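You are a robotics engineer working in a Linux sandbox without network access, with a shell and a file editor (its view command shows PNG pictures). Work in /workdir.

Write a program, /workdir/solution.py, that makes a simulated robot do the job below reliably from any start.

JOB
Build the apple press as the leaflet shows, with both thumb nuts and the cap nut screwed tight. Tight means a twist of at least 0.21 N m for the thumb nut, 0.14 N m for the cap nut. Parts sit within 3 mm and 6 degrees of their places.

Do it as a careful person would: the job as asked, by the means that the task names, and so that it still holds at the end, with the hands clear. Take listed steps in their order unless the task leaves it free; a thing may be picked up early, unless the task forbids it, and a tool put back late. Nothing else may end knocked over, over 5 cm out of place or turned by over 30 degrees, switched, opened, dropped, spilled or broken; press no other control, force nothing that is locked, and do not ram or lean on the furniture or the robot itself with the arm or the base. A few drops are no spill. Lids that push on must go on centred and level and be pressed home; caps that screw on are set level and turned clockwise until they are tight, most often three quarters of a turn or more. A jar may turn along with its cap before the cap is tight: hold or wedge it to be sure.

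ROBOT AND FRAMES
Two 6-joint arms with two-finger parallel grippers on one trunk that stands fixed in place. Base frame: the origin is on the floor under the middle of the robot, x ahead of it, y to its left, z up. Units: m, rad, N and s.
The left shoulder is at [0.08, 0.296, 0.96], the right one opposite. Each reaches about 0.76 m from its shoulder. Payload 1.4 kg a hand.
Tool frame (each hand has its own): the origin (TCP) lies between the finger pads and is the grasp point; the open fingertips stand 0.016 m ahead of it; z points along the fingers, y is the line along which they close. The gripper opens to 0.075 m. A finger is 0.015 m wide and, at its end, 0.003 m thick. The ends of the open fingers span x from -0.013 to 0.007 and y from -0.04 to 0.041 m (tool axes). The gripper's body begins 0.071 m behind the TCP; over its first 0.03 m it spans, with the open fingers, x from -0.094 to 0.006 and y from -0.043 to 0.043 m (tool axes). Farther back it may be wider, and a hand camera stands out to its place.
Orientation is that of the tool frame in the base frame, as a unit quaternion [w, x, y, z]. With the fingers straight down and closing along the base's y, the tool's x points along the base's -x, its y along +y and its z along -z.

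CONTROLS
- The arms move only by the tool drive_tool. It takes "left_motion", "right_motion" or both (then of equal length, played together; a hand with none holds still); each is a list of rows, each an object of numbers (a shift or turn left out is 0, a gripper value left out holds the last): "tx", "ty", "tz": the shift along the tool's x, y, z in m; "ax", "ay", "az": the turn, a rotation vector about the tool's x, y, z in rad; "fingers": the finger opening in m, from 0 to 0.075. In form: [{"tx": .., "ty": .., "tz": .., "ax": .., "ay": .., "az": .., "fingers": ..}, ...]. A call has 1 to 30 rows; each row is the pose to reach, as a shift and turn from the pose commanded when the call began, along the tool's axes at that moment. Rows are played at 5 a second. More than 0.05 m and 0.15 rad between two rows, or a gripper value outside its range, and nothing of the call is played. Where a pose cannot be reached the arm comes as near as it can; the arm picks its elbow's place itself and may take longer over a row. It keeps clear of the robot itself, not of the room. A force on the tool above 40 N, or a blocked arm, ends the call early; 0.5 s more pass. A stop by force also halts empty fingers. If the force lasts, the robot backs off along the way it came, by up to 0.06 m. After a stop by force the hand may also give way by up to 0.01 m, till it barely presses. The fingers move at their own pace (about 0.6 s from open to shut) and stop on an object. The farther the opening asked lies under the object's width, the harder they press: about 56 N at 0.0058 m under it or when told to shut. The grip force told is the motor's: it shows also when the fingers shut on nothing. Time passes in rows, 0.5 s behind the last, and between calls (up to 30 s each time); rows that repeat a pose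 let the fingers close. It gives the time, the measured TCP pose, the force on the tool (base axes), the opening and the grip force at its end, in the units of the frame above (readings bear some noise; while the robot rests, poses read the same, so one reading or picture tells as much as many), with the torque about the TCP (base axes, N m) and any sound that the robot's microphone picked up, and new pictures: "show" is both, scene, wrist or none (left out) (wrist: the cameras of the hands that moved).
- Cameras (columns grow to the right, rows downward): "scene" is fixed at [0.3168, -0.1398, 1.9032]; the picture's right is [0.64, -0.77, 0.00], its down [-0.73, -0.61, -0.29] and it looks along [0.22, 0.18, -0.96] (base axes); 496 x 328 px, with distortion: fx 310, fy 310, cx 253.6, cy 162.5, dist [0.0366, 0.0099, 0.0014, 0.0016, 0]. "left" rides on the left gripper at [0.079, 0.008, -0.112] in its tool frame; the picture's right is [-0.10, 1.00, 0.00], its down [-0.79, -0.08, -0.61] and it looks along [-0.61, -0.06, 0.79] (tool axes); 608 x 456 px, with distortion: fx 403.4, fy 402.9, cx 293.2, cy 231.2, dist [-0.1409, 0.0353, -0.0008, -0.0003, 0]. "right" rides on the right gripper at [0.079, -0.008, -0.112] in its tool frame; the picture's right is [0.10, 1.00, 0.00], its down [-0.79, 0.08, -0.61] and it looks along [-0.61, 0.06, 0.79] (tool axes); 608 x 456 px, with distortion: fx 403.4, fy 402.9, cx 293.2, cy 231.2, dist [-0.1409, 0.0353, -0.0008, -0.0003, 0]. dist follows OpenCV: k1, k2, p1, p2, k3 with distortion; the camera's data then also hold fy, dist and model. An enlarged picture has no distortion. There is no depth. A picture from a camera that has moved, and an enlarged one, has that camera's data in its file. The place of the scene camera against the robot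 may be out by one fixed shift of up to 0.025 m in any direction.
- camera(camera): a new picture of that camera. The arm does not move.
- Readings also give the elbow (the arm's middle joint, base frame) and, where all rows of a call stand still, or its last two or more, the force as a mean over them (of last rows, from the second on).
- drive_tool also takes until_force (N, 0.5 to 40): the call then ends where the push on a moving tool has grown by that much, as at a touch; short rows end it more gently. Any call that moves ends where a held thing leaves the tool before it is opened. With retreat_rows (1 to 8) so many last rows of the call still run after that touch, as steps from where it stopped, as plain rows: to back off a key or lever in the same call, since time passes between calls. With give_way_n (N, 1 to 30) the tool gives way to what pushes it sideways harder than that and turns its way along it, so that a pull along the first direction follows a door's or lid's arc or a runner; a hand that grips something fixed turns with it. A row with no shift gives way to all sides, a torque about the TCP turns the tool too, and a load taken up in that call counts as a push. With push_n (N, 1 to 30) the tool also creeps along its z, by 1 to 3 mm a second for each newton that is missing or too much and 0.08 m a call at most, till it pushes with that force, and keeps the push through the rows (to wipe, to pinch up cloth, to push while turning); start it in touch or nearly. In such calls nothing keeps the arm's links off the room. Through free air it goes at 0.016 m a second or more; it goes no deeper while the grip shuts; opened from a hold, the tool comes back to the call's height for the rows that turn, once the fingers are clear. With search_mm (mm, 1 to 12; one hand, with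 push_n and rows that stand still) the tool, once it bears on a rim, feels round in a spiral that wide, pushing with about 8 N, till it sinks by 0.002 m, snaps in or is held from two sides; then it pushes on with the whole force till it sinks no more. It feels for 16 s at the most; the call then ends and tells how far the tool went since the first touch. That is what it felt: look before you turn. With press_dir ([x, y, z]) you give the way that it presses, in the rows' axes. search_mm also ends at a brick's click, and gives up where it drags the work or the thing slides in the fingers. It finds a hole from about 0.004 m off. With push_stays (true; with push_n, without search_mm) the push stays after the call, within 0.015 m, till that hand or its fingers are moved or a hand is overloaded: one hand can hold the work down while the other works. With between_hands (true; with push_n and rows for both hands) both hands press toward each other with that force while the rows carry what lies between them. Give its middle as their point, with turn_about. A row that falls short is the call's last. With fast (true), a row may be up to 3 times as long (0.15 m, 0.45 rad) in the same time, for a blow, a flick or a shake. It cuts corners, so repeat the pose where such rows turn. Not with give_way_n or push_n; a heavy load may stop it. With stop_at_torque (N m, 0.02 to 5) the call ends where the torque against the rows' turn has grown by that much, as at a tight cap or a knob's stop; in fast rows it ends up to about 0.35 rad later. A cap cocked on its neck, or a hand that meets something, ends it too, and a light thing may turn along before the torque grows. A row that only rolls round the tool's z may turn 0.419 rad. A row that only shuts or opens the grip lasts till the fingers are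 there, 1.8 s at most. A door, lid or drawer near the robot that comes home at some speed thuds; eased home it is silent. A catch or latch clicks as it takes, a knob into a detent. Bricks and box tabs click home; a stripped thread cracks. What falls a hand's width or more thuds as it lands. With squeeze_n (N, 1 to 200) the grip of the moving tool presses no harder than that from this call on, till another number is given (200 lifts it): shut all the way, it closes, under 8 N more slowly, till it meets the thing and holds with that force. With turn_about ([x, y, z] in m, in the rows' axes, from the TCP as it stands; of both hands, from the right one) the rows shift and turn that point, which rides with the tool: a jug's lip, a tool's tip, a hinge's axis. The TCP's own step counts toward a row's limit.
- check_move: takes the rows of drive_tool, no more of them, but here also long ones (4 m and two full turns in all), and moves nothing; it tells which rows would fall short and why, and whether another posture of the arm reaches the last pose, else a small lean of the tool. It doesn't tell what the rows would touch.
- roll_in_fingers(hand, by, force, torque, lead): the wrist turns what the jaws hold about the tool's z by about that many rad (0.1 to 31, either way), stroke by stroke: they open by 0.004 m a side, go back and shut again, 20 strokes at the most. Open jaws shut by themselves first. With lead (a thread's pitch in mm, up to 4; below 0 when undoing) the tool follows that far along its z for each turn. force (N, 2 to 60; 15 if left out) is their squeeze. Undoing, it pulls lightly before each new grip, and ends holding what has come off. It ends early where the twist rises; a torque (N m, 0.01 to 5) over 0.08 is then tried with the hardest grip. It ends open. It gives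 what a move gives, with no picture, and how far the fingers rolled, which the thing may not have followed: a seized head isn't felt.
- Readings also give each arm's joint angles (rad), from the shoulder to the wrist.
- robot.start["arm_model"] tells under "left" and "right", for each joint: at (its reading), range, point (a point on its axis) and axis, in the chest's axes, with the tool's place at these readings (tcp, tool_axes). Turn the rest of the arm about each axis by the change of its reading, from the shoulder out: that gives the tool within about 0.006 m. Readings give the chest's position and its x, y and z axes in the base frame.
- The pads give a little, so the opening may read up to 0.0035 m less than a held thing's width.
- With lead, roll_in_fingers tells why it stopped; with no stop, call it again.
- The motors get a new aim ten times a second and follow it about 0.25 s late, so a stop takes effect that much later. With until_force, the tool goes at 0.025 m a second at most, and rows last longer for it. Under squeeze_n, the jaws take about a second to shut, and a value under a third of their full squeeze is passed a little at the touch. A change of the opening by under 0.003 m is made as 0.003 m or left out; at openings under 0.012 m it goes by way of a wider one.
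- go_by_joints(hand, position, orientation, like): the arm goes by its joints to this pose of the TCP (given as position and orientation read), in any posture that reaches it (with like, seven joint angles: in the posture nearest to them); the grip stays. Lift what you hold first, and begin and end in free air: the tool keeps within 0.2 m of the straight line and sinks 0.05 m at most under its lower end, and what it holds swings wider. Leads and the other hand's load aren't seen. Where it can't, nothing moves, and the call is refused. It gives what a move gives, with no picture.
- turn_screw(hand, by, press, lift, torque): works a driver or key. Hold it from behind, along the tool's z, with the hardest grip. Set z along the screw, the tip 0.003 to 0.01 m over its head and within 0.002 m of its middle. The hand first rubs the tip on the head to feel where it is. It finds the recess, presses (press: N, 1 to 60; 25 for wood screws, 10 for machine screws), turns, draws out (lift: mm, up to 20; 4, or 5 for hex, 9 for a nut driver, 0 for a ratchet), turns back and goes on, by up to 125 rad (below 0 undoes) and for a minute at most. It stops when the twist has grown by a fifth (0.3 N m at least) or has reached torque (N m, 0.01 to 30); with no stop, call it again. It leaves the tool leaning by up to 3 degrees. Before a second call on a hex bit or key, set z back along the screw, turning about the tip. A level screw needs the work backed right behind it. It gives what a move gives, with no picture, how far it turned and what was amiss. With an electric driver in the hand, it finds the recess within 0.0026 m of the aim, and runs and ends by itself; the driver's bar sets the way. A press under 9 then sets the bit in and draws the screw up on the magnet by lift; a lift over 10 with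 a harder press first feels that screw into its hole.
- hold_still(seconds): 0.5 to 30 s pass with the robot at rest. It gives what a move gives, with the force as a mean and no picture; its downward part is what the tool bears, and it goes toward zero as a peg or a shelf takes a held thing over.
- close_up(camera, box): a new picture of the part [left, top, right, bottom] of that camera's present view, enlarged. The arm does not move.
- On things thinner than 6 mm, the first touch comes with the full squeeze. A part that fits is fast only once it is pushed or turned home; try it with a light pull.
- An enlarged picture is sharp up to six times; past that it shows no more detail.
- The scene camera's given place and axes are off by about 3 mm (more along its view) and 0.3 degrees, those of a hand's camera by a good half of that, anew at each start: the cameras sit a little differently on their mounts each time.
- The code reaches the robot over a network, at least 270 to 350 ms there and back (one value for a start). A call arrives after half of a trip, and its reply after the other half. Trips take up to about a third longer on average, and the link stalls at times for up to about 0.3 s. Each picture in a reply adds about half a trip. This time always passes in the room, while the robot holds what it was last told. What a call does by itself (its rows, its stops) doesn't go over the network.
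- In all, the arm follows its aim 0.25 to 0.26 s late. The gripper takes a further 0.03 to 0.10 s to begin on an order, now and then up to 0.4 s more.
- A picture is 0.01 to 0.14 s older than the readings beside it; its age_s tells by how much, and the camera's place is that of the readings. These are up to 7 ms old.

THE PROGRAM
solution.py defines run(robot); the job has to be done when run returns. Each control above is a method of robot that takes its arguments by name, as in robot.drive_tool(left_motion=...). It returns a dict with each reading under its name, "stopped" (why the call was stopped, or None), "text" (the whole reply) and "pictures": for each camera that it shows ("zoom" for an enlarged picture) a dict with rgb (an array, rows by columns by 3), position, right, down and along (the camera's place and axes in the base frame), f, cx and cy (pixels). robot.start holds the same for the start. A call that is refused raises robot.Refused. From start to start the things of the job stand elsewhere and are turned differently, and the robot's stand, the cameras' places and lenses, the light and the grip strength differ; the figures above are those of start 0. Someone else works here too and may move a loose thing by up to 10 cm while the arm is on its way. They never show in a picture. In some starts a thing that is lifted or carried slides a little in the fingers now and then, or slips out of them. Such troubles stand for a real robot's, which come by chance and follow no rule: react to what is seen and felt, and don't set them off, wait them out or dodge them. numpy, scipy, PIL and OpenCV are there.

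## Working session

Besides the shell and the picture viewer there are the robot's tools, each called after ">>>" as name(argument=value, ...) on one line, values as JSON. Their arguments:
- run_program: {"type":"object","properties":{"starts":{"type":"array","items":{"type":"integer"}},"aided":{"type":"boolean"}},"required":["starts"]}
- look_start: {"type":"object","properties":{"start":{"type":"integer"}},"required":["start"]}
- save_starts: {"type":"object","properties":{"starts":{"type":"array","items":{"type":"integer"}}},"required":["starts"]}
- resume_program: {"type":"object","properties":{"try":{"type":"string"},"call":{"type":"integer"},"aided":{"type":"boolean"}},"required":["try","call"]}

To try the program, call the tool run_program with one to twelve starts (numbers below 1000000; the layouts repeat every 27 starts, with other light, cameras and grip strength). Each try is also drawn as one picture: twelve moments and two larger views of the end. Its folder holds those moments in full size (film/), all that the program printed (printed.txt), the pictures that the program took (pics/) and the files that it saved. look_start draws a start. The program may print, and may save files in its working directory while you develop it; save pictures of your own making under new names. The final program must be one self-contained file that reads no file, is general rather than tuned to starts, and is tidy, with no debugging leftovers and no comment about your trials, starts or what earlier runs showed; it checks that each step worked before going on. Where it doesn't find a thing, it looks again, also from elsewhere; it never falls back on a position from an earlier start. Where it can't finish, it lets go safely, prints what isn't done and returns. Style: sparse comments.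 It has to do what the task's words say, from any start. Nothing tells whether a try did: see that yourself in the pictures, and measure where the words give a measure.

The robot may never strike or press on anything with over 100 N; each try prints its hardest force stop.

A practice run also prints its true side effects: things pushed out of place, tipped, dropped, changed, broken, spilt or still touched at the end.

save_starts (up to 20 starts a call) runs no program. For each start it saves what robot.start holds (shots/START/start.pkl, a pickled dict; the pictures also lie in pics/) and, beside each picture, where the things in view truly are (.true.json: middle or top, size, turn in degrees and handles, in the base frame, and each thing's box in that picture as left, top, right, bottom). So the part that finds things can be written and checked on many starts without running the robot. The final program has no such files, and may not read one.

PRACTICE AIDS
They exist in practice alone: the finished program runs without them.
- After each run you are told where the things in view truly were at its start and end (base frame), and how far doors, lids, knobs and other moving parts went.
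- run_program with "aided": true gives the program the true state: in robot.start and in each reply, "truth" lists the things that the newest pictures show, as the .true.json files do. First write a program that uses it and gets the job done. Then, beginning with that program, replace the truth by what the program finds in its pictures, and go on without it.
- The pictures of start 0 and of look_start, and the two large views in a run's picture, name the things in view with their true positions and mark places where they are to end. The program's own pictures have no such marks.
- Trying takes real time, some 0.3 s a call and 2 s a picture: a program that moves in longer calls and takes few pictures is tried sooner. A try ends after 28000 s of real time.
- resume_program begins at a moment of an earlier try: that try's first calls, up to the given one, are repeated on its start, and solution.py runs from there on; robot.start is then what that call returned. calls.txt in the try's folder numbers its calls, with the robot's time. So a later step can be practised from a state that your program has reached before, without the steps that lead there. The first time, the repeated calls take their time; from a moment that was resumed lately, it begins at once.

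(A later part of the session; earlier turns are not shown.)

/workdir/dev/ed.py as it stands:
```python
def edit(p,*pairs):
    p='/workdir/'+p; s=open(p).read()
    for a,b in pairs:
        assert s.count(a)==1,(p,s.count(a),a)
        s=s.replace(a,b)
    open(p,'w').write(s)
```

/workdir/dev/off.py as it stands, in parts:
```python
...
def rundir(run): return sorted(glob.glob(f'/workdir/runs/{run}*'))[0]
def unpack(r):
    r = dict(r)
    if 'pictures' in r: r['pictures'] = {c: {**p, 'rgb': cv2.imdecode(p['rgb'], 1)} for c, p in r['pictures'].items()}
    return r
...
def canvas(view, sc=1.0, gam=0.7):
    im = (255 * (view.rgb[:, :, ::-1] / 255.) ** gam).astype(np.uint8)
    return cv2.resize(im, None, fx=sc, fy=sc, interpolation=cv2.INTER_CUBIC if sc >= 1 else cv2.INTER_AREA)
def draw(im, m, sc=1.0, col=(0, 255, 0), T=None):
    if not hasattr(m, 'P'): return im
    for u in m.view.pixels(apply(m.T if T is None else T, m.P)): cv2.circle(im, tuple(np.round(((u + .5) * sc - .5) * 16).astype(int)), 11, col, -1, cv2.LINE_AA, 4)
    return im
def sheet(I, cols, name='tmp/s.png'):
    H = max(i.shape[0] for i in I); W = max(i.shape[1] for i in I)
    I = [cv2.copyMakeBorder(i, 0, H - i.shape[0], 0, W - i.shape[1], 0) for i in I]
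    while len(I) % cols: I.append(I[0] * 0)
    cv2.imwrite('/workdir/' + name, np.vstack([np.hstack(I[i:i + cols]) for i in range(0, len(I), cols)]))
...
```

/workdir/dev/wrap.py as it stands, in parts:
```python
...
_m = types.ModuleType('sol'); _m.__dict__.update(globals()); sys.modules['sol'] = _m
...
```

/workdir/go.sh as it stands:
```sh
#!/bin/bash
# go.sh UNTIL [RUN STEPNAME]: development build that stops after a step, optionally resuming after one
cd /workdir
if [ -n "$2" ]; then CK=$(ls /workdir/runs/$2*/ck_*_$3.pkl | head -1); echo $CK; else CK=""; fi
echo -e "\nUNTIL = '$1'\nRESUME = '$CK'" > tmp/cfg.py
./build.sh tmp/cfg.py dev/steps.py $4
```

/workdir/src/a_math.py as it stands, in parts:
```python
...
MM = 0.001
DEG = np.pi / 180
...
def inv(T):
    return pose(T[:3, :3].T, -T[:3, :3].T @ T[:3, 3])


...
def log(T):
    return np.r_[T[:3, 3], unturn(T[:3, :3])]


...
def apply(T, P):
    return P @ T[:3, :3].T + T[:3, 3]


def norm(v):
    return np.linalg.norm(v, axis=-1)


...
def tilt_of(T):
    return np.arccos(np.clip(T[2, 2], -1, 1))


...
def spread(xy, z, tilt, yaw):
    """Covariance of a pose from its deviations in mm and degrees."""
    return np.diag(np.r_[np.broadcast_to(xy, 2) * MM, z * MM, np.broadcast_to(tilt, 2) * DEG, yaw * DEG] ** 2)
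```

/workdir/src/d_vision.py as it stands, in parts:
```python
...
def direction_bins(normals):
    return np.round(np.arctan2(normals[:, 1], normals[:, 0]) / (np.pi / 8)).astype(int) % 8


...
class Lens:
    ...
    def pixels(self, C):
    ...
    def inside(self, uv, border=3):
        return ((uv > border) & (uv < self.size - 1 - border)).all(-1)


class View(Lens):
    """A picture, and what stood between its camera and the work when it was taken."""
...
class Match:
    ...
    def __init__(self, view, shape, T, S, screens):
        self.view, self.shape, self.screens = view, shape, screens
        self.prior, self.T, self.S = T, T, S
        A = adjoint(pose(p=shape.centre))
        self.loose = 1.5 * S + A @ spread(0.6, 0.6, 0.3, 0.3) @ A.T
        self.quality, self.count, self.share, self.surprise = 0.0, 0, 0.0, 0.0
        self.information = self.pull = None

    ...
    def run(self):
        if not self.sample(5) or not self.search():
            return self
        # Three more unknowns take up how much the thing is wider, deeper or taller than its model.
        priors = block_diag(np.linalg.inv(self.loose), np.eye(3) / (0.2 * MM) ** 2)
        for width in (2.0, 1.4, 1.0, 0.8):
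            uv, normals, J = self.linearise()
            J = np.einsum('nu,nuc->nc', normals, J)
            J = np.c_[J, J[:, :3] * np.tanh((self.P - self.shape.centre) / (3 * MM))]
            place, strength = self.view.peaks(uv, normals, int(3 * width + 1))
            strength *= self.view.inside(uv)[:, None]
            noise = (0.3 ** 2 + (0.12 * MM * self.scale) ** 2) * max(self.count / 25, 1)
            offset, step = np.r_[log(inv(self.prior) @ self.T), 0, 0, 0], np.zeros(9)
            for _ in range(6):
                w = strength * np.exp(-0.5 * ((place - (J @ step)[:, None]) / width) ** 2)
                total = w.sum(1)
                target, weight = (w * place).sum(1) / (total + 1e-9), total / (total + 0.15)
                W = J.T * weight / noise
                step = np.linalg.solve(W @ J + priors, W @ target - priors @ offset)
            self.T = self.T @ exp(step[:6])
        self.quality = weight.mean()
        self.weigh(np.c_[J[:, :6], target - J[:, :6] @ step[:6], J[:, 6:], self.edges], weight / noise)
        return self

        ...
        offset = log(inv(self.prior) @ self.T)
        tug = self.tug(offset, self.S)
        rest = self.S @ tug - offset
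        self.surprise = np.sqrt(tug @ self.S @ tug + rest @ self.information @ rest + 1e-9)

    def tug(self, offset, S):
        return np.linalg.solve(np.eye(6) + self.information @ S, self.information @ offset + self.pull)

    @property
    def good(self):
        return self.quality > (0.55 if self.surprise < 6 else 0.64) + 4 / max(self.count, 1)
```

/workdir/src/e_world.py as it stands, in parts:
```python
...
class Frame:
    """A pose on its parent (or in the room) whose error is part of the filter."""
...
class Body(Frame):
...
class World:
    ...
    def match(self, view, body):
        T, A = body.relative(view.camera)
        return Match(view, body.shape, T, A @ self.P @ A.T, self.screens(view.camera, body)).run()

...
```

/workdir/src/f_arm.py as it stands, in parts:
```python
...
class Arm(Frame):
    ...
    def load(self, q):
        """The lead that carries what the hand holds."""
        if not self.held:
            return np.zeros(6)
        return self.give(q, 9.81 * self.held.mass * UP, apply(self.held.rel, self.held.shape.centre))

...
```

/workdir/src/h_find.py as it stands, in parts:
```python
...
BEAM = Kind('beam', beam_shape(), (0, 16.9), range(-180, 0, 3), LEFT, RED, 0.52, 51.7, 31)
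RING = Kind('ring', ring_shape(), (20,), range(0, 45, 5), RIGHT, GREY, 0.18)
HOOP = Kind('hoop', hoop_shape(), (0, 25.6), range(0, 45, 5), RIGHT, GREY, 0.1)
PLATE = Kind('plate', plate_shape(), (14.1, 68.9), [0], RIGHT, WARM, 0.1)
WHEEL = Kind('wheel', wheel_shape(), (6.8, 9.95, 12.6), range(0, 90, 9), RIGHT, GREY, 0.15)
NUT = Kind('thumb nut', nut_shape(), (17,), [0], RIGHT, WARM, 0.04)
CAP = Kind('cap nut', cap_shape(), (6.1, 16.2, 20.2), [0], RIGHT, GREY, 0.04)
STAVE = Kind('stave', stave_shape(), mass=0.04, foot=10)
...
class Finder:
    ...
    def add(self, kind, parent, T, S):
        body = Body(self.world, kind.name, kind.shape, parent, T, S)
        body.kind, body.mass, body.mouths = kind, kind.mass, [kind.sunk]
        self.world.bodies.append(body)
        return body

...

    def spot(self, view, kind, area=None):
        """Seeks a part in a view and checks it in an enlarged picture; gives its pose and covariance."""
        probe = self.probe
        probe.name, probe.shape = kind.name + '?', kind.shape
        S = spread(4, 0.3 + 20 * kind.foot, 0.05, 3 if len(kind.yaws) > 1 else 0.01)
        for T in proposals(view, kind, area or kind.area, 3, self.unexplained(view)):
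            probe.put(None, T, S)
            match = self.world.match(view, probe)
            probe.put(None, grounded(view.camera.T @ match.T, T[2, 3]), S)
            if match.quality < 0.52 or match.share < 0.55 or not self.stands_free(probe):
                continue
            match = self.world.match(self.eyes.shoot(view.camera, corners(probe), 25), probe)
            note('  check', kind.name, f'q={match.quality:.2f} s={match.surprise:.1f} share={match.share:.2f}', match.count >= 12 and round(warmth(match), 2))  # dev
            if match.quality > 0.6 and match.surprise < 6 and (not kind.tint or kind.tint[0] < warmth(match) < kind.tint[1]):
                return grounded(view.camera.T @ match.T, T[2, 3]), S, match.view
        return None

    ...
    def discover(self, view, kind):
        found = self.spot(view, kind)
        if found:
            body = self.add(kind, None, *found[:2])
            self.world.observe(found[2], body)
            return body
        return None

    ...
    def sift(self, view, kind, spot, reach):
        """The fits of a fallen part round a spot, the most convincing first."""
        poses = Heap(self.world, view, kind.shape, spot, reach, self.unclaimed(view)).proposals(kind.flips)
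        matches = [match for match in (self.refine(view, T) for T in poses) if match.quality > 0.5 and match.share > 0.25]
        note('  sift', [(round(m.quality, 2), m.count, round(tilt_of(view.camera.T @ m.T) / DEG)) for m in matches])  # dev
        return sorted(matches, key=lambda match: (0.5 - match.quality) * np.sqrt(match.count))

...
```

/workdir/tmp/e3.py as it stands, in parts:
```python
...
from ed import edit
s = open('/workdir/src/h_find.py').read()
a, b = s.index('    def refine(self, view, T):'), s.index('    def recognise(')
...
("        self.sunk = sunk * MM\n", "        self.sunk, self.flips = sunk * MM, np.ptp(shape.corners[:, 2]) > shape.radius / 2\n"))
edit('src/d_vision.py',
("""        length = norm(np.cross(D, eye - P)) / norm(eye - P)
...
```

```bash
cd /workdir; grep -l "left the\|leaves the\|slipped\|fell out\|is not where" runs/0[34]*/notes.txt | wc -l; grep -h "drive_tool:" runs/0[34]*/notes.txt | sed 's/^\[[0-9]*\] [0-9]*s *//' | sed 's/[0-9.-]\+/N/g' | cut -c1-150 | sort | uniq -c | sort -rn | head -20; grep -B3 "SETBACK.*is not where" runs/03*/notes.txt | grep -v " see " | cut -c1-200 | head -120
```

```text
35
    213 drive_tool: stopped in row N (right hand): the torque grew by the amount asked; the commanded pose is now the measured one stopped in row N (right han
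    105 drive_tool: stopped in row N (left hand): the torque grew by the amount asked; the commanded pose is now the measured one stopped in row N (left hand)
     56 drive_tool: None right joints allow a turn about the tool's z of: [N, N]
     39 drive_tool: None heard: thud
     22 drive_tool: None right hand out of reach, approached as far as the arm can: row N (row N: the arm would meet the robot's body; short by N m and N rad)
     15 drive_tool: None left hand out of reach, approached as far as the arm can: row N (row N: the arm would meet the robot's body; short by N m and N rad)
     10 drive_tool: stopped in row N (right hand): the held thing left the tool; the commanded pose is now the measured one stopped in row N (right hand): the
     10 drive_tool: stopped in row N (left hand): the arm was blocked; the commanded pose is now the measured one stopped in row N (left hand): the arm was bl
      5 drive_tool: None left hand out of reach, approached as far as the arm can: row N (row N: the arm can't take that pose from this posture; short by N m 
      4 drive_tool: stopped in row N (left hand): the arm was blocked; the commanded pose is now the measured one left hand out of reach, approached as far as
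      3 drive_tool: None right hand out of reach, approached as far as the arm can: row N (row N: the arm can't take that pose from this posture; short by N m
      2 drive_tool: stopped in row N (right hand): the held thing left the tool; the commanded pose is now the measured one heard: thud|stopped in row N (righ
      2 drive_tool: None left joints allow a turn about the tool's z of: [N, N]
      2 drive_tool: None heard: thud, thud
      1 drive_tool: stopped in row N (right hand): the force on the tool passed its limit at N N (the readings are from after the stop); the commanded pose is
runs/034_start28/notes.txt-[641] 1428s screw right cap nut pitch 63 86.62985121934221 -23.370148780657793
runs/034_start28/notes.txt:[645] 1440s SETBACK the cap nut is not where it was reach
--
runs/034_start34/notes.txt-[45] 92s STEP ring
runs/034_start34/notes.txt-[45] 92s plan right ring cost 2.0 pitch 32 width 20.8 [-0.04   0.04   0.019]
runs/034_start34/notes.txt:[47] 100s SETBACK the ring is not where it was reach
--
runs/034_start43/notes.txt-[378] 725s plan left stave cost 3.1 pitch 25 width 14.0 [0.    0.    0.087]
runs/034_start43/notes.txt:[380] 732s SETBACK the stave is not where it was reach
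--
runs/034_start43/notes.txt-[415] 791s plan left stave cost 1.4 pitch 25 width 14.0 [0.    0.    0.087]
runs/034_start43/notes.txt:[417] 795s SETBACK the stave is not where it was reach
--
runs/034_start43/notes.txt-[493] 937s plan left stave cost 5.5 pitch 25 width 34.8 [-0.     0.     0.101]
runs/034_start43/notes.txt:[496] 951s SETBACK the stave is not where it was reach
--
runs/034_start43/notes.txt-[528] 995s plan left stave cost 5.1 pitch 32 width 14.0 [0.    0.005 0.087]
runs/034_start43/notes.txt:[530] 1002s SETBACK the stave is not where it was reach
--
runs/034_start47/notes.txt-[565] 1251s STEP cap
runs/034_start47/notes.txt-[565] 1251s screw right cap nut pitch 40 67.6189409842569 -2.3810590157431095
runs/034_start47/notes.txt:[567] 1259s SETBACK the cap nut is not where it was reach
--
runs/034_start47/notes.txt-[572] 1271s screw right cap nut pitch 40 67.64328870881884 -2.356711291181152
runs/034_start47/notes.txt:[574] 1278s SETBACK the cap nut is not where it was reach
--
runs/034_start47/notes.txt-[578] 1285s screw right cap nut pitch 40 67.64943068776304 -2.3505693122369533
runs/034_start47/notes.txt:[580] 1292s SETBACK the cap nut is not where it was reach
--
runs/034_start47/notes.txt-[584] 1299s screw right cap nut pitch 40 67.65128779404047 -2.3487122059595245
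runs/034_start47/notes.txt:[586] 1306s SETBACK the cap nut is not where it was reach
--
runs/034_start47/notes.txt-[590] 1314s screw right cap nut pitch 40 67.64936449830245 -2.350635501697551
runs/034_start47/notes.txt:[592] 1321s SETBACK the cap nut is not where it was reach
--
runs/034_start47/notes.txt-[596] 1328s screw right cap nut pitch 40 67.64880595024096 -2.3511940497590413
runs/034_start47/notes.txt:[598] 1335s SETBACK the cap nut is not where it was reach
--
runs/035_start17/notes.txt-[44] 104s STEP ring
runs/035_start17/notes.txt-[44] 104s plan right ring cost 3.0 pitch 48 width 20.8 [0.    0.057 0.019]
runs/035_start17/notes.txt:[46] 111s SETBACK the ring is not where it was reach
--
runs/036_start17/notes.txt-[44] 0s STEP ring
runs/036_start17/notes.txt-[44] 0s plan right ring cost 3.0 pitch 48 width 20.8 [0.    0.057 0.019]
runs/036_start17/notes.txt:[46] 110s SETBACK the ring is not where it was reach
--
runs/036_start17/notes.txt-[61] 144s reach miss [-0.5 -1.1  0.4] [-0.0, -0.2, -0.2]
runs/036_start17/notes.txt-[62] 145s closed 20.0 of 20.8 54.9
runs/036_start17/notes.txt-[63] 152s hauled [-6.0, -2.2, 2.5, 0.1, -0.4, 0.0] [10.1, -0.6, -4.1]
runs/036_start17/notes.txt:[66] 157s SETBACK the ring is not where it was staffed
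--
runs/037_start22/notes.txt-[529] 1270s reach miss [ 0.3  0.8 -0.1] [-0.8, -0.2, 0.6]
runs/037_start22/notes.txt-[530] 1271s closed 31.0 of 32.0 55.3
runs/037_start22/notes.txt-[531] 1274s   drive_tool: stopped in row 7 (right hand): the held thing left the tool; the commanded pose is now the measured one stopped in row 7 (right hand): the held thi
runs/037_start22/notes.txt:[532] 1275s SETBACK the wheel is not where it was follow
--
runs/037_start26/notes.txt-[660] 1565s closed 25.5 of 26.5 55.1
runs/037_start26/notes.txt-[661] 1570s   twist 110 109 None [0.09, 0.2, 0.13]
runs/037_start26/notes.txt-[665] 1577s closed 28.6 of 26.5 55.8
runs/037_start26/notes.txt:[665] 1577s SETBACK the cap nut is not where it was drive
--
runs/037_start29/notes.txt-[362] 724s   placed plate [-0.5, 1.4, 2.0, 3.4, -2.5, -0.0]
runs/037_start29/notes.txt-[362] 724s plan right plate cost 1.0 pitch 25 width 26.3 [0.    0.    0.062]
runs/037_start29/notes.txt:[364] 730s SETBACK the plate is not where it was reach
--
runs/037_start33/notes.txt-[292] 650s reach miss [0.8 1.5 0. ] [0.0, -0.8, -0.2]
runs/037_start33/notes.txt-[293] 651s closed 25.7 of 26.3 59.2
runs/037_start33/notes.txt-[296] 662s   drive_tool: stopped in row 5 (right hand): the held thing left the tool; the commanded pose is now the measured one stopped in row 5 (right hand): the held thin
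runs/037_start33/notes.txt:[297] 664s SETBACK the plate is not where it was follow
--
runs/037_start35/notes.txt-[475] 1009s STEP nut2
runs/037_start35/notes.txt-[475] 1009s screw right thumb nut pitch 48 74.76714707675345 4.767147076753444
runs/037_start35/notes.txt:[477] 1018s SETBACK the thumb nut is not where it was reach
--
runs/037_start36/notes.txt-[47] 100s STEP ring
runs/037_start36/notes.txt-[47] 100s plan right ring cost 1.9 pitch 32 width 20.8 [0.    0.057 0.019]
runs/037_start36/notes.txt:[49] 109s SETBACK the ring is not where it was reach
--
runs/037_start36/notes.txt-[502] 1143s STEP nut2
runs/037_start36/notes.txt-[502] 1143s screw right thumb nut pitch 48 68.06239088369368 18.062390883693688
runs/037_start36/notes.txt:[504] 1153s SETBACK the thumb nut is not where it was reach
--
runs/037_start37/notes.txt-[405] 944s STEP nut2
runs/037_start37/notes.txt-[405] 944s screw left thumb nut pitch 48 40.8460610759514 -89.15393892404862
runs/037_start37/notes.txt:[410] 962s SETBACK the thumb nut is not where it was reach
--
runs/038_start39/notes.txt-[155] 361s reach miss [0.5 0.7 1.6] [-0.0, 0.0, -0.1]
runs/038_start39/notes.txt-[156] 362s closed 13.1 of 14.0 54.5
runs/038_start39/notes.txt:[157] 365s SETBACK the stave is not where it was follow
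--
runs/038_start40/notes.txt-[360] 811s STEP nut1
runs/038_start40/notes.txt-[360] 811s screw right thumb nut pitch 32 78.3662902157679 -31.633709784232096
runs/038_start40/notes.txt:[362] 822s SETBACK the thumb nut is not where it was reach
--
runs/038_start40/notes.txt-[373] 849s reach miss [-2.4 -0.1 -0.4] [0.0, 0.2, 0.3]
runs/038_start40/notes.txt-[374] 850s closed 29.0 of 29.5 57.5
runs/038_start40/notes.txt-[376] 856s   drive_tool: stopped in row 10 (right hand): the held thing left the tool; the commanded pose is now the measured one heard: thud|stopped in row 10 (right hand):
runs/038_start40/notes.txt:[377] 858s SETBACK the thumb nut is not where it was follow
--
runs/038_start40/notes.txt-[385] 869s screw right thumb nut pitch 32 78.39814951727548 -31.60185048272451
runs/038_start40/notes.txt:[387] 876s SETBACK the thumb nut is not where it was reach
--
runs/038_start40/notes.txt-[391] 885s screw right thumb nut pitch 32 78.3937734587039 -31.606226541296103
runs/038_start40/notes.txt:[393] 891s SETBACK the thumb nut is not where it was reach
--
runs/038_start40/notes.txt-[397] 900s screw right thumb nut pitch 32 78.39734598216208 -31.602654017837917
runs/038_start40/notes.txt:[399] 906s SETBACK the thumb nut is not where it was reach
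--
runs/038_start40/notes.txt-[403] 914s screw right thumb nut pitch 32 78.39770992754585 -31.602290072454156
runs/038_start40/notes.txt:[405] 920s SETBACK the thumb nut is not where it was reach
--
runs/038_start41/notes.txt-[597] 1444s   error [0.0, 0.0, 0.9, -0.0, -0.0, 93.6] sd [0.3  0.3  1.2  0.3  0.3  0.01]
runs/038_start41/notes.txt:[597] 1444s SETBACK the cap nut is not where it was drive
--
runs/038_start45/notes.txt-[258] 546s STEP hoop
runs/038_start45/notes.txt-[258] 546s plan right hoop cost 2.1 pitch 40 width 2.8 [-0.044 -0.044  0.025]
runs/038_start45/notes.txt:[261] 558s SETBACK the hoop is not where it was reach
--
runs/038_start45/notes.txt-[272] 586s reach miss [ 0.4 -0.4  0.8] [0.1, -0.2, 0.1]
runs/038_start45/notes.txt-[273] 588s closed 2.3 of 2.8 57.0
```

```bash
cd /workdir; cat > tmp/c12.py <<'EOF'
exec(open('/workdir/dev/off.py').read())
for d in sorted(glob.glob('/workdir/runs/0[34]*')):
    if not os.path.exists(d + '/notes.txt') or 'held thing left' not in open(d + '/notes.txt').read() and 'was follow' not in open(d + '/notes.txt').read(): continue
    L, M = pickle.load(open(d + '/log.pkl', 'rb'))
    for i, (n, kw, r, _) in enumerate(L):
        if r.get('stopped') and 'held thing left' in r['stopped']:
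            side = 'left' if 'left_motion' in kw else 'right'
            j = i
            while not (L[j][0] == 'drive_tool' and side + '_motion' in L[j][1] and L[j][1][side + '_motion'][-1].get('fingers') == 0): j -= 1
            print(d[-11:], i, side, 'dt', round(r['time_s'] - L[j][2]['time_s'], 1), 'moved', np.round(1000 * (np.array(r[side + '_position']) - L[j][2][side + '_position'])), 'w', L[j][2][side + '_grip_width'], r['stopped'][:18])
EOF
cd tmp/w1; python ../c12.py
```

```text
037_start22 438 right dt 160.7 moved [-38. 128. 215.] w 0.0288 stopped in row 6 (
037_start22 531 right dt 2.6 moved [ 7.  1. 36.] w 0.031 stopped in row 7 (
037_start33 296 right dt 10.4 moved [ 24.   6. 142.] w 0.0257 stopped in row 5 (
038_start40 376 right dt 6.0 moved [-12.  47. 238.] w 0.029 stopped in row 10 
038_start41 575 right dt 53.0 moved [-55. 397. 236.] w 0.0256 stopped in row 5 (
038_start42 433 right dt 167.0 moved [-11.  87. 224.] w 0.029 stopped in row 6 (
038_start42 437 right dt 174.5 moved [-17. 105. 202.] w 0.029 stopped in row 7 (
038_start42 442 right dt 184.5 moved [ -6. 104. 202.] w 0.029 stopped in row 9 (
038_start48 54 right dt 2.6 moved [ 7.  2. 44.] w 0.0206 stopped in row 7 (
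039_start54 56 right dt 14.1 moved [-176.  225.   86.] w 0.0204 stopped in row 22 
039_start67 318 right dt 11.1 moved [-30.  14. 254.] w 0.0258 stopped in row 9 (
040_start33 51 right dt 2.8 moved [10.  2. 48.] w 0.0205 stopped in row 8 (
```

```bash
cd /workdir; cat > tmp/full.py <<'EOF'
# full.py RUN lo hi : list the calls with plain hand camera pictures
import sys
exec(open('/workdir/dev/off.py').read())
L, M = pickle.load(open(rundir(sys.argv[1]) + '/log.pkl', 'rb'))
print(','.join(str(i) for i in range(int(sys.argv[2]), int(sys.argv[3])) if L[i][0] == 'camera'))
EOF
cd tmp/w1; A=$(python ../full.py 040_start28 82 127); echo $A; python ../ov.py 040_start28 $A 3 0.8; cp ../s.png ../s1.png; A=$(python ../full.py 040_start52 123 164); echo $A; python ../ov.py 040_start52 $A 3 0.8; cp ../s.png ../s2.png;  A=$(python ../full.py 040_start44 631 657); echo $A; python ../ov.py 040_start44 $A 3 0.8
```

```text
86,93,98,101,108,112,117,123
127,132,135,141,145,148,152,155,161
636,640,644,649,653,656
```

View /workdir/tmp/s1.png

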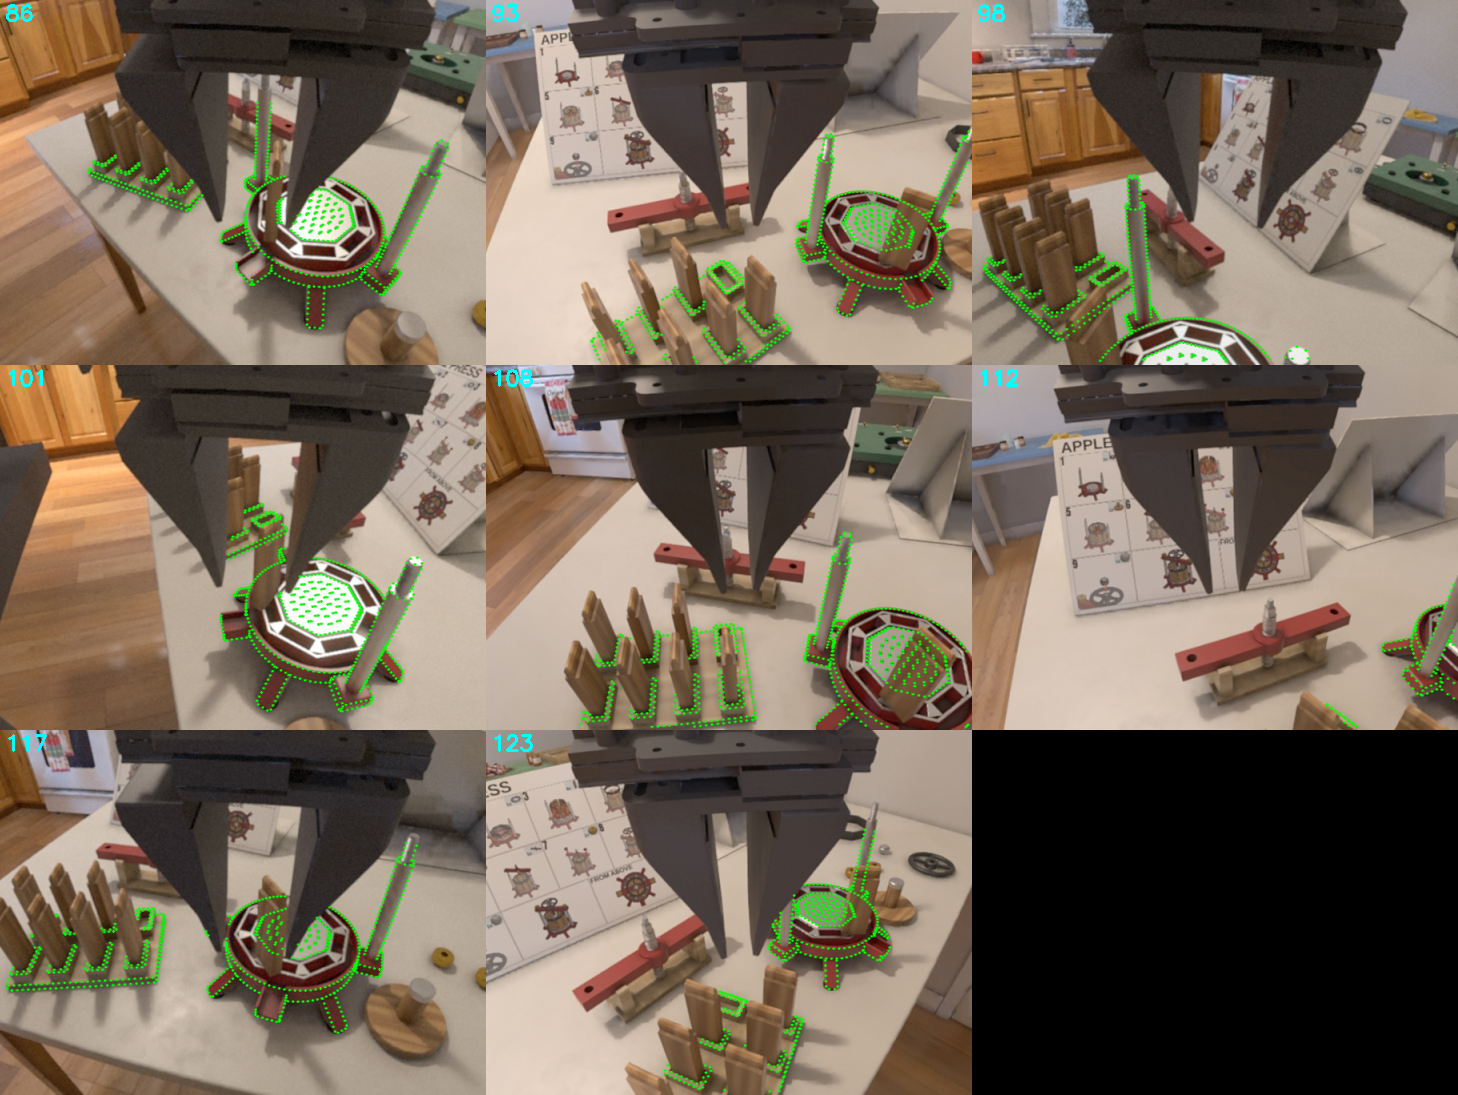

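View /workdir/tmp/s2.png

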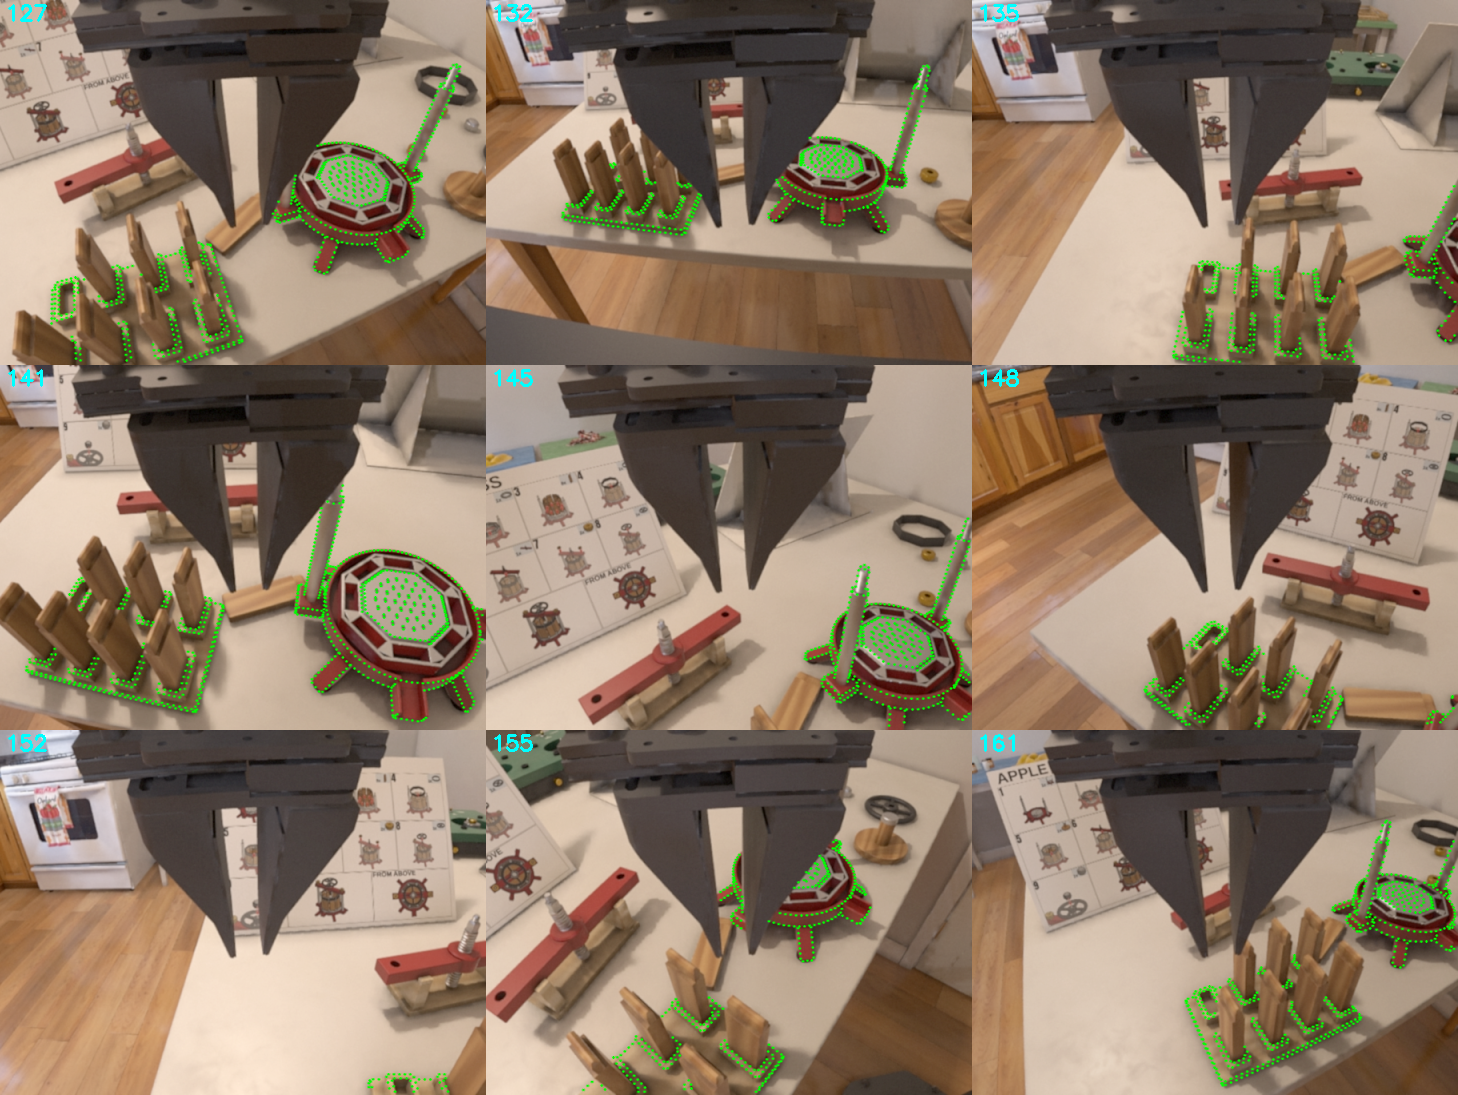

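```bash
cd /workdir; cat tmp/rum0.py; cd tmp/w1; python - <<'EOF'
exec(open('/workdir/dev/off.py').read())
L, M = pickle.load(open(rundir('040_start52') + '/log.pkl', 'rb'))
r = L[127][2]; print(r.keys()); print(str(r['truth'])[:1500])
EOF
```

```text
import sys; args = sys.argv[1:]; sys.argv = sys.argv[:1]
exec(open('/workdir/dev/off.py').read())
class R0: n = 0; t = 0
_m.ROBOT = R0()
I = []
for run_, step, n, kind, spot in (('039_start54', 'stand', 63, RING, None), ('039_start54', 'stand', 69, RING, None), ('038_start40', 'beam', 383, NUT, None)):
    L, M = pickle.load(open(rundir(run_) + '/log.pkl', 'rb')); S = pickle.load(open(rundir(run_) + '/seen.pkl', 'rb'))
    job = upgrade(pickle.load(open(glob.glob(rundir(run_) + f'/ck_*_{step}.pkl')[0], 'rb')))
    s = [s for s in S if s['n'] == n][0]
    w = job.world; w.take_readings(L[n - 1][2])
    arm = job.right if s['cam'] == 'right' else job.left
    pic = list(unpack(L[n][2])['pictures'].values())[0]
    view = View(pic, arm.camera)
    cand = [b for b in w.bodies if b.kind is kind and not any(norm(T[:3, 3] - b.T[:3, 3]) < 0.01 and k is kind for k, T, _ in s['all'])]
    body = cand[0]; w.bodies.remove(body)
    w.observe(view, job.stand)
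    C = arm.camera.T; spot = (C[:3, 3] + 0.4 * C[:3, 2])[:2]
    t = time.process_time(); mask = job.finder.unclaimed(view); t1 = time.process_time()
    heap = Heap(w, view, kind.shape, spot, 0.14, mask); t2 = time.process_time()
    poses = heap.proposals(kind is NUT); t3 = time.process_time()
    job.finder.probe.shape = kind.shape
    ms = [job.finder.refine(view, T) for T in poses]
    print('times', t1 - t, t2 - t1, t3 - t2, time.process_time() - t3)
    for T, m in list(zip(poses, ms))[:6]: print(round(float(heap.best(T[:3, :3])[0]), 2), mmdeg(T), round(tilt_of(T) / DEG), '->', round(m.quality, 2), m.count, mmdeg(C @ m.T), round(tilt_of(C @ m.T) / DEG))
    im = canvas(view, 1.0); im[mask == 0] //= 2
    draw(im, max(ms, key=lambda m: (m.quality - 0.45) * m.count ** .5)); I.append(im)
sheet(I, 3)
dict_keys(['stopped', 'text', 'taken', 'truth', 'pictures'])
[{'name': 'press stand', 'centre': [0.471, -0.01, 0.846], 'size': [0.228, 0.2, 0.212], 'yaw': -93.0, 'tilt': 0, 'foot_top_z': [0.74, 0.952]}, {'name': 'socket ring', 'centre': [0.483, -0.011, 0.79], 'size': [0.135, 0.135, 0.02], 'yaw': 176.0, 'tilt': 180, 'foot_top_z': [0.78, 0.8]}, {'name': 'oak stave', 'centre': [0.403, 0.368, 0.805], 'size': [0.014, 0.035, 0.11], 'yaw': -93.0, 'tilt': 0, 'foot_top_z': [0.75, 0.86]}, {'name': 'oak stave', 'centre': [0.512, 0.136, 0.747], 'size': [0.014, 0.035, 0.11], 'yaw': 164.0, 'tilt': 90, 'foot_top_z': [0.74, 0.754]}, {'name': 'oak stave', 'centre': [0.4, 0.318, 0.805], 'size': [0.014, 0.035, 0.11], 'yaw': -93.0, 'tilt': 0, 'foot_top_z': [0.75, 0.86]}, {'name': 'oak stave', 'centre': [0.47, 0.315, 0.805], 'size': [0.014, 0.035, 0.11], 'yaw': -93.0, 'tilt': 0, 'foot_top_z': [0.75, 0.86]}, {'name': 'oak stave', 'centre': [0.468, 0.265, 0.805], 'size': [0.014, 0.035, 0.11], 'yaw':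 -93.0, 'tilt': 0, 'foot_top_z': [0.75, 0.86]}, {'name': 'oak stave', 'centre': [0.398, 0.268, 0.805], 'size': [0.014, 0.035, 0.11], 'yaw': -93.0, 'tilt': 0, 'foot_top_z': [0.75, 0.86]}, {'name': 'oak stave', 'centre': [0.396, 0.218, 0.805], 'size': [0.014, 0.035, 0.11], 'yaw': -93.0, 'tilt': 0, 'foot_top_z': [0.75, 0.86]}, {'name': 'oak stave', 'centre': [0.466, 0.215, 0.805], 'size': [0.014, 0.035, 0.11], 'yaw': -93.0, 'tilt': 0, 'foot_top_z': [0.75, 0.86]}, {'name': 'basket hoop', 'centre': [0.685, -0.431, 0.753], 'size': [0.128, 0.128, 0.026], 'yaw': -125.0, '
```

```bash
cd /workdir; cat > tmp/mkset.py <<'EOF'
exec(open('/workdir/dev/off.py').read())
import re
NAMES = {'stave': 'oak stave', 'ring': 'socket ring', 'plate': 'pressing plate', 'beam': 'press beam', 'thumb nut': 'thumb nut', 'wheel': 'hand wheel', 'cap nut': 'cap nut'}
out = []
for d in sorted(glob.glob('/workdir/runs/040_*')):
    L, M = pickle.load(open(d + '/log.pkl', 'rb')); S = pickle.load(open(d + '/seen.pkl', 'rb'))
    lines = open(d + '/notes.txt').read().split('\n')
    for k, l in enumerate(lines):
        m = re.match(r'\[(\d+)\] \d+s SETBACK the (.*) is not where it was (grip|follow)', l)
        if not m: continue
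        n0, name = int(m[1]), m[2]
        n1 = [int(x[1:].split(']')[0]) for x in lines[k + 1:] if x.startswith('[') and ('SETBACK' in x or 'found' in x or 'STEP' in x)][0]
        views = []
        for n in range(n0, n1 + 1):
            if L[n][0] == 'camera':
                s = [s for s in S if s['n'] == n]
                if s: views.append((n, L[n][2], s[-1]))
        known = views[0][2]['all']
        cands = {}
        for n in range(n0, min(n1 + 30, len(L))):
            for t in L[n][2].get('truth', []):
                if t['name'] == NAMES[name] and all(norm(apply(T, kk.shape.centre) - t['centre']) > 0.014 for kk, T, _ in known if kk.name == name): cands.setdefault(tuple(t['centre']), t)
            if cands and n > n1: break
        t = next(iter(cands.values()), None)
        print(d[-11:], name, n0, n1, len(views), t and (t['centre'], t['tilt'], t['yaw']))
        out.append((d[-2:], name, t, views))
pickle.dump(out, open('/workdir/tmp/dropset.pkl', 'wb'))
EOF
cd tmp/w1; python ../mkset.py
```

```text
040_start28 stave 82 127 8 ([0.459, 0.004, 0.855], 0, -52.0)
040_start28 stave 410 431 4 ([0.57, 0.254, 0.747], 90, -177.0)
040_start28 plate 497 505 2 ([0.444, -0.167, 0.774], 0, -94.0)
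040_start28 thumb nut 599 607 2 ([0.551, -0.291, 0.748], 0, -110.0)
040_start28 wheel 639 648 2 ([0.513, -0.25, 0.754], 10, -51.0)
040_start28 cap nut 694 703 2 None
040_start31 ring 55 64 2 ([0.66, -0.192, 0.76], 9, -97.0)
040_start33 ring 52 62 2 ([0.667, -0.214, 0.75], 0, -90.0)
040_start35 ring 66 76 2 ([0.569, -0.061, 0.788], 36, -44.0)
040_start35 stave 121 132 2 ([0.596, 0.262, 0.758], 107, 13.0)
040_start35 stave 145 187 8 ([0.5, 0.143, 0.796], 129, -18.0)
040_start35 plate 419 427 2 ([0.411, -0.24, 0.774], 0, -91.0)
040_start35 thumb nut 492 500 2 ([0.528, -0.256, 0.748], 0, -108.0)
040_start35 wheel 534 543 2 ([0.513, -0.213, 0.747], 0, -38.0)
040_start35 cap nut 587 595 2 None
040_start39 stave 76 95 4 ([0.603, 0.243, 0.747], 90, 6.0)
040_start39 stave 107 129 5 ([0.605, 0.157, 0.747], 90, 88.0)
040_start39 plate 139 147 2 ([0.425, -0.192, 0.774], 0, -62.0)
040_start39 thumb nut 209 217 2 ([0.526, -0.273, 0.748], 0, -91.0)
040_start39 wheel 249 258 2 ([0.481, -0.256, 0.747], 0, -51.0)
040_start39 cap nut 300 309 2 None
040_start44 stave 84 120 8 ([0.441, 0.077, 0.781], 48, -59.0)
040_start44 stave 402 420 3 ([0.441, 0.084, 0.778], 52, -61.0)
040_start44 plate 459 467 2 ([0.392, -0.16, 0.774], 0, -74.0)
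040_start44 thumb nut 528 536 2 ([0.562, -0.275, 0.748], 0, -106.0)
040_start44 wheel 571 580 2 ([0.508, -0.311, 0.747], 0, -66.0)
040_start44 cap nut 631 657 6 None
040_start48 stave 91 102 2 ([0.39, 0.118, 0.747], 90, -80.0)
040_start48 stave 200 236 6 ([-0.444, 0.297, 0.017], 90, -98.0)
040_start48 plate 467 475 2 ([0.397, -0.136, 0.774], 0, -67.0)
040_start48 beam 519 527 2 ([0.707, 0.237, 0.76], 90, -108.0)
040_start48 thumb nut 595 605 2 ([0.569, -0.202, 0.748], 180, -101.0)
040_start48 wheel 661 670 2 ([0.442, -0.318, 0.747], 0, -62.0)
040_start48 cap nut 724 732 2 ([0.516, -0.336, 0.751], 0, -87.0)
040_start52 ring 72 81 2 ([0.575, -0.207, 0.76], 172, 144.0)
040_start52 stave 123 164 9 ([0.512, 0.136, 0.747], 90, 164.0)
040_start52 stave 427 439 3 ([0.434, 0.207, 0.769], 90, 175.0)
040_start52 plate 453 461 2 ([0.387, -0.22, 0.774], 0, -77.0)
040_start52 wheel 545 553 2 ([0.506, -0.199, 0.761], 17, -41.0)
040_start52 cap nut 599 608 2 None
```

```bash
cd /workdir; python - <<'EOF'
exec(open('/workdir/dev/ed.py').read())
edit('src/d_vision.py',
('''        self.quality = weight.mean()
''','''        self.quality, self.found = weight.mean(), (uv, direction_bins(normals), weight)
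'''),
('''    @property
    def good(self):''','''    def evidence(self):
        """Quality and weight of a fit in any attitude: edges that coincide count once, parallel ones little."""
        uv, bins, weight = self.found
        share = 1 / ((cdist(uv, uv) < 2.5) & (bins[:, None] == bins)).sum(1)
        share /= np.sqrt(np.bincount(bins, share)[bins])
        return share @ weight / share.sum(), share @ (weight - 0.5)

    @property
    def good(self):'''),
("self.information = self.pull = None","self.information = self.pull = self.found = None"))
edit('src/h_find.py',
("area or kind.area, 3,","area, 3,"),
("def spot(self, view, kind, area=None):","def spot(self, view, kind, area):"),
("found = self.spot(view, kind)\n","found = self.spot(view, kind, kind.area)\n"))
EOF
./go.sh clear
cat > tmp/rum1.py <<'EOF'
import sys; args = sys.argv[1:]; sys.argv = sys.argv[:1]
exec(open('/workdir/dev/off.py').read())
class R0: n = 0; t = 0
_m.ROBOT = R0()
def note(*a): pass
KN = {k.name: k for k in (BEAM, RING, HOOP, PLATE, WHEEL, NUT, CAP, STAVE)}
def mock(reply, s):
    w = World(); tiny = spread(0.1, 0.1, 0.01, 0.01)
    pic = list(unpack(reply)['pictures'].values())[0]
    cam = Frame(w, None, s['camT'], spread(1, 1, 0.1, 0.1)); cam.name, cam.lens = s['cam'], Lens(pic)
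    f = Finder(w, None)
    for k, T, _ in s['all']: f.add(k, None, T, tiny)
    class A:
        camera = None
        def balls(self): return np.array([[-5., 0, 0]]), np.array([0.01])
    for sh, T in s['hands']:
        a = A(); a.hand = Body(w, 'hand', sh, None, T, tiny); w.arms.append(a)
    return w, f, View(pic, cam)
DATA = pickle.load(open('/workdir/tmp/dropset.pkl', 'rb'))
if __name__ == 'sol' and args:
    I = []
    cases = [c for c in DATA if c[1] in args[0].split(',') and c[2] and c[2]['centre'][0] > 0][int(args[1])::2]
    for st, name, t, views in cases:
        for n, reply, s in views[:int(args[2])]:
            w, f, view = mock(reply, s); kind = KN[name]; f.probe.shape = kind.shape
            c = np.array(t['centre']); C = view.camera.T
            spot = c[:2] + np.random.default_rng(n).normal(size=2) * 0.03
            if not view.inside(view.pixels(apply(inv(C), c)), 10): continue
            t0 = time.process_time(); ms = f.sift(view, kind, spot, 0.14)
            def d(m): return norm(apply(C @ m.T, kind.shape.centre) - c) / MM
            print(st, n, name, t['tilt'], f'{time.process_time() - t0:.0f}s', ' | '.join(f'{"*" if d(m) < 15 else ""}{d(m):.0f} t{tilt_of(C @ m.T) / DEG:.0f} q{m.quality:.2f} {m.evidence()[0]:.2f} e{m.evidence()[1]:.1f} s{m.share:.1f}' for m in ms[:4]), flush=True)
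            im = canvas(view, 1.0)
            for m, col in list(zip(ms, ((0, 255, 0), (255, 0, 0), (0, 0, 255))))[::-1]: draw(im, m, 1.0, col)
            im = np.ascontiguousarray(im[::-1, ::-1]); cv2.putText(im, f'{st} {n}', (5, 20), 0, 0.7, (255, 255, 0), 2); I.append(cv2.resize(im, None, fx=0.75, fy=0.75, interpolation=cv2.INTER_AREA))
    sheet(I, 4, f'tmp/s{args[1]}.png')
EOF
sed -i 's/        return sorted(matches, key=lambda match: (0.5 - match.quality) \* np.sqrt(match.count))/        return sorted(matches, key=lambda match: -match.evidence()[1])/' src/h_find.py; ./go.sh clear; cd tmp/w1; (python ../rum1.py stave,ring 0 2 > ../r0.txt 2>&1 &); python ../rum1.py stave,ring 1 2; sleep 20; cat ../r0.txt
```

```text
28 414 stave 90 13s 156 t99 q0.82 0.82 e2.0 s0.6 | 127 t49 q0.70 0.69 e1.4 s0.3 | 114 t53 q0.61 0.56 e1.0 s1.0 | 30 t73 q0.64 0.55 e0.6 s1.0
28 420 stave 90 12s 174 t86 q0.74 0.74 e2.2 s0.6 | 155 t74 q0.73 0.74 e1.6 s0.7 | 117 t85 q0.64 0.67 e0.9 s0.4 | 255 t108 q0.53 0.58 e0.7 s0.7
33 58 ring 0 18s *5 t1 q0.73 0.72 e9.0 s1.0 | *5 t1 q0.72 0.72 e8.7 s1.0 | 35 t7 q0.56 0.55 e2.2 s1.0 | 39 t31 q0.51 0.51 e0.3 s0.9
33 61 ring 0 18s *6 t2 q0.72 0.71 e9.2 s1.0 | *6 t1 q0.72 0.72 e8.9 s1.0 | 21 t3 q0.64 0.62 e4.9 s1.0 | 19 t3 q0.64 0.61 e4.8 s1.0
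35 125 stave 107 12s *12 t112 q0.72 0.71 e2.1 s0.8 | 155 t9 q0.69 0.67 e1.1 s0.3 | 136 t42 q0.68 0.68 e1.0 s0.5
35 131 stave 107 11s *11 t112 q0.62 0.58 e0.9 s1.0 | 190 t92 q0.74 0.75 e0.8 s0.3 | *11 t68 q0.52 0.46 e-0.5 s1.0
39 80 stave 90 12s 172 t82 q0.54 0.58 e0.6 s0.3 | 162 t87 q0.58 0.57 e0.5 s0.7 | 223 t143 q0.50 0.47 e-0.2 s0.6 | 78 t35 q0.54 0.44 e-0.7 s1.0
39 86 stave 90 11s 244 t84 q0.65 0.65 e1.6 s0.9 | 231 t71 q0.69 0.62 e1.3 s1.0 | 217 t88 q0.56 0.54 e0.3 s0.9 | 159 t73 q0.53 0.44 e-0.5 s0.9
44 88 stave 48 11s 119 t115 q0.54 0.58 e0.7 s0.5
44 91 stave 48 12s *9 t54 q0.82 0.82 e2.7 s0.6 | *11 t78 q0.76 0.72 e2.2 s0.7 | *15 t99 q0.68 0.68 e2.2 s0.9 | 16 t98 q0.67 0.63 e1.6 s0.9
48 96 stave 90 12s 34 t82 q0.72 0.65 e2.4 s1.0 | 42 t81 q0.66 0.61 e1.4 s1.0 | 207 t111 q0.63 0.61 e1.3 s1.0 | 224 t97 q0.61 0.59 e1.2 s1.0
48 101 stave 90 13s *3 t87 q0.78 0.77 e3.5 s1.0 | 22 t92 q0.67 0.62 e2.0 s1.0 | *9 t96 q0.69 0.65 e1.8 s1.0 | 43 t100 q0.66 0.63 e1.7 s1.0
52 127 stave 90 13s 206 t129 q0.60 0.52 e0.2 s1.0
52 132 stave 90 12s 31 t94 q0.80 0.82 e2.2 s0.8 | 56 t112 q0.73 0.69 e1.6 s0.7 | 119 t9 q0.69 0.69 e1.1 s0.4 | 124 t32 q0.69 0.70 e0.9 s0.3
28 86 stave 0 14s 177 t85 q0.57 0.62 e1.3 s0.8 | 165 t84 q0.51 0.46 e-0.5 s1.0
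28 93 stave 0 13s 112 t48 q0.72 0.71 e2.8 s1.0 | 34 t66 q0.65 0.62 e1.5 s1.0 | 144 t89 q0.57 0.57 e0.7 s0.9
31 60 ring 9 18s *5 t8 q0.75 0.75 e10.7 s1.0 | *4 t9 q0.75 0.75 e10.7 s1.0 | 161 t33 q0.80 0.56 e0.6 s1.0 | 136 t33 q0.79 0.54 e0.4 s1.0
31 63 ring 9 19s *7 t9 q0.82 0.80 e12.0 s1.0 | *4 t8 q0.81 0.80 e11.8 s1.0 | *4 t9 q0.82 0.80 e11.8 s1.0 | *4 t8 q0.81 0.80 e11.6 s1.0
35 72 ring 36 19s *9 t36 q0.72 0.72 e6.2 s0.7
35 75 ring 36 19s *8 t36 q0.80 0.79 e12.5 s0.9 | *8 t36 q0.80 0.80 e12.5 s0.9 | *8 t36 q0.80 0.80 e12.4 s0.9 | *9 t36 q0.79 0.79 e12.4 s0.9
35 149 stave 129 11s 145 t92 q0.84 0.84 e1.2 s0.4 | 152 t91 q0.86 0.86 e1.2 s0.3 | 159 t89 q0.84 0.84 e1.1 s0.3
35 153 stave 129 12s 113 t37 q0.59 0.63 e1.2 s0.8 | 107 t36 q0.57 0.58 e1.1 s1.0 | 139 t47 q0.61 0.57 e1.0 s1.0 | 106 t22 q0.50 0.50 e0.0 s0.9
39 111 stave 90 12s 142 t104 q0.87 0.87 e1.4 s0.4 | 117 t91 q0.86 0.86 e1.1 s0.3 | 131 t62 q0.60 0.55 e0.6 s0.3 | 169 t45 q0.50 0.42 e-1.2 s1.0
39 115 stave 90 13s *2 t90 q0.80 0.77 e4.4 s0.7 | *6 t88 q0.68 0.66 e2.7 s0.8 | 188 t106 q0.71 0.69 e1.9 s1.0 | 185 t107 q0.61 0.66 e1.2 s1.0
44 407 stave 52 12s 177 t98 q0.64 0.61 e1.1 s0.4 | 39 t69 q0.60 0.55 e0.6 s1.0 | 42 t114 q0.56 0.51 e0.1 s1.0 | 121 t83 q0.53 0.50 e-0.0 s1.0
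44 414 stave 52 12s 135 t56 q0.84 0.78 e1.8 s0.4 | 128 t128 q0.79 0.67 e1.2 s0.3 | 153 t122 q0.54 0.48 e-0.1 s0.6 | 35 t128 q0.50 0.43 e-0.7 s1.0
52 77 ring 172 17s *5 t8 q0.72 0.72 e8.4 s1.0 | *5 t8 q0.72 0.71 e8.1 s1.0 | *5 t8 q0.71 0.70 e7.9 s1.0 | *5 t8 q0.71 0.70 e7.8 s1.0
```

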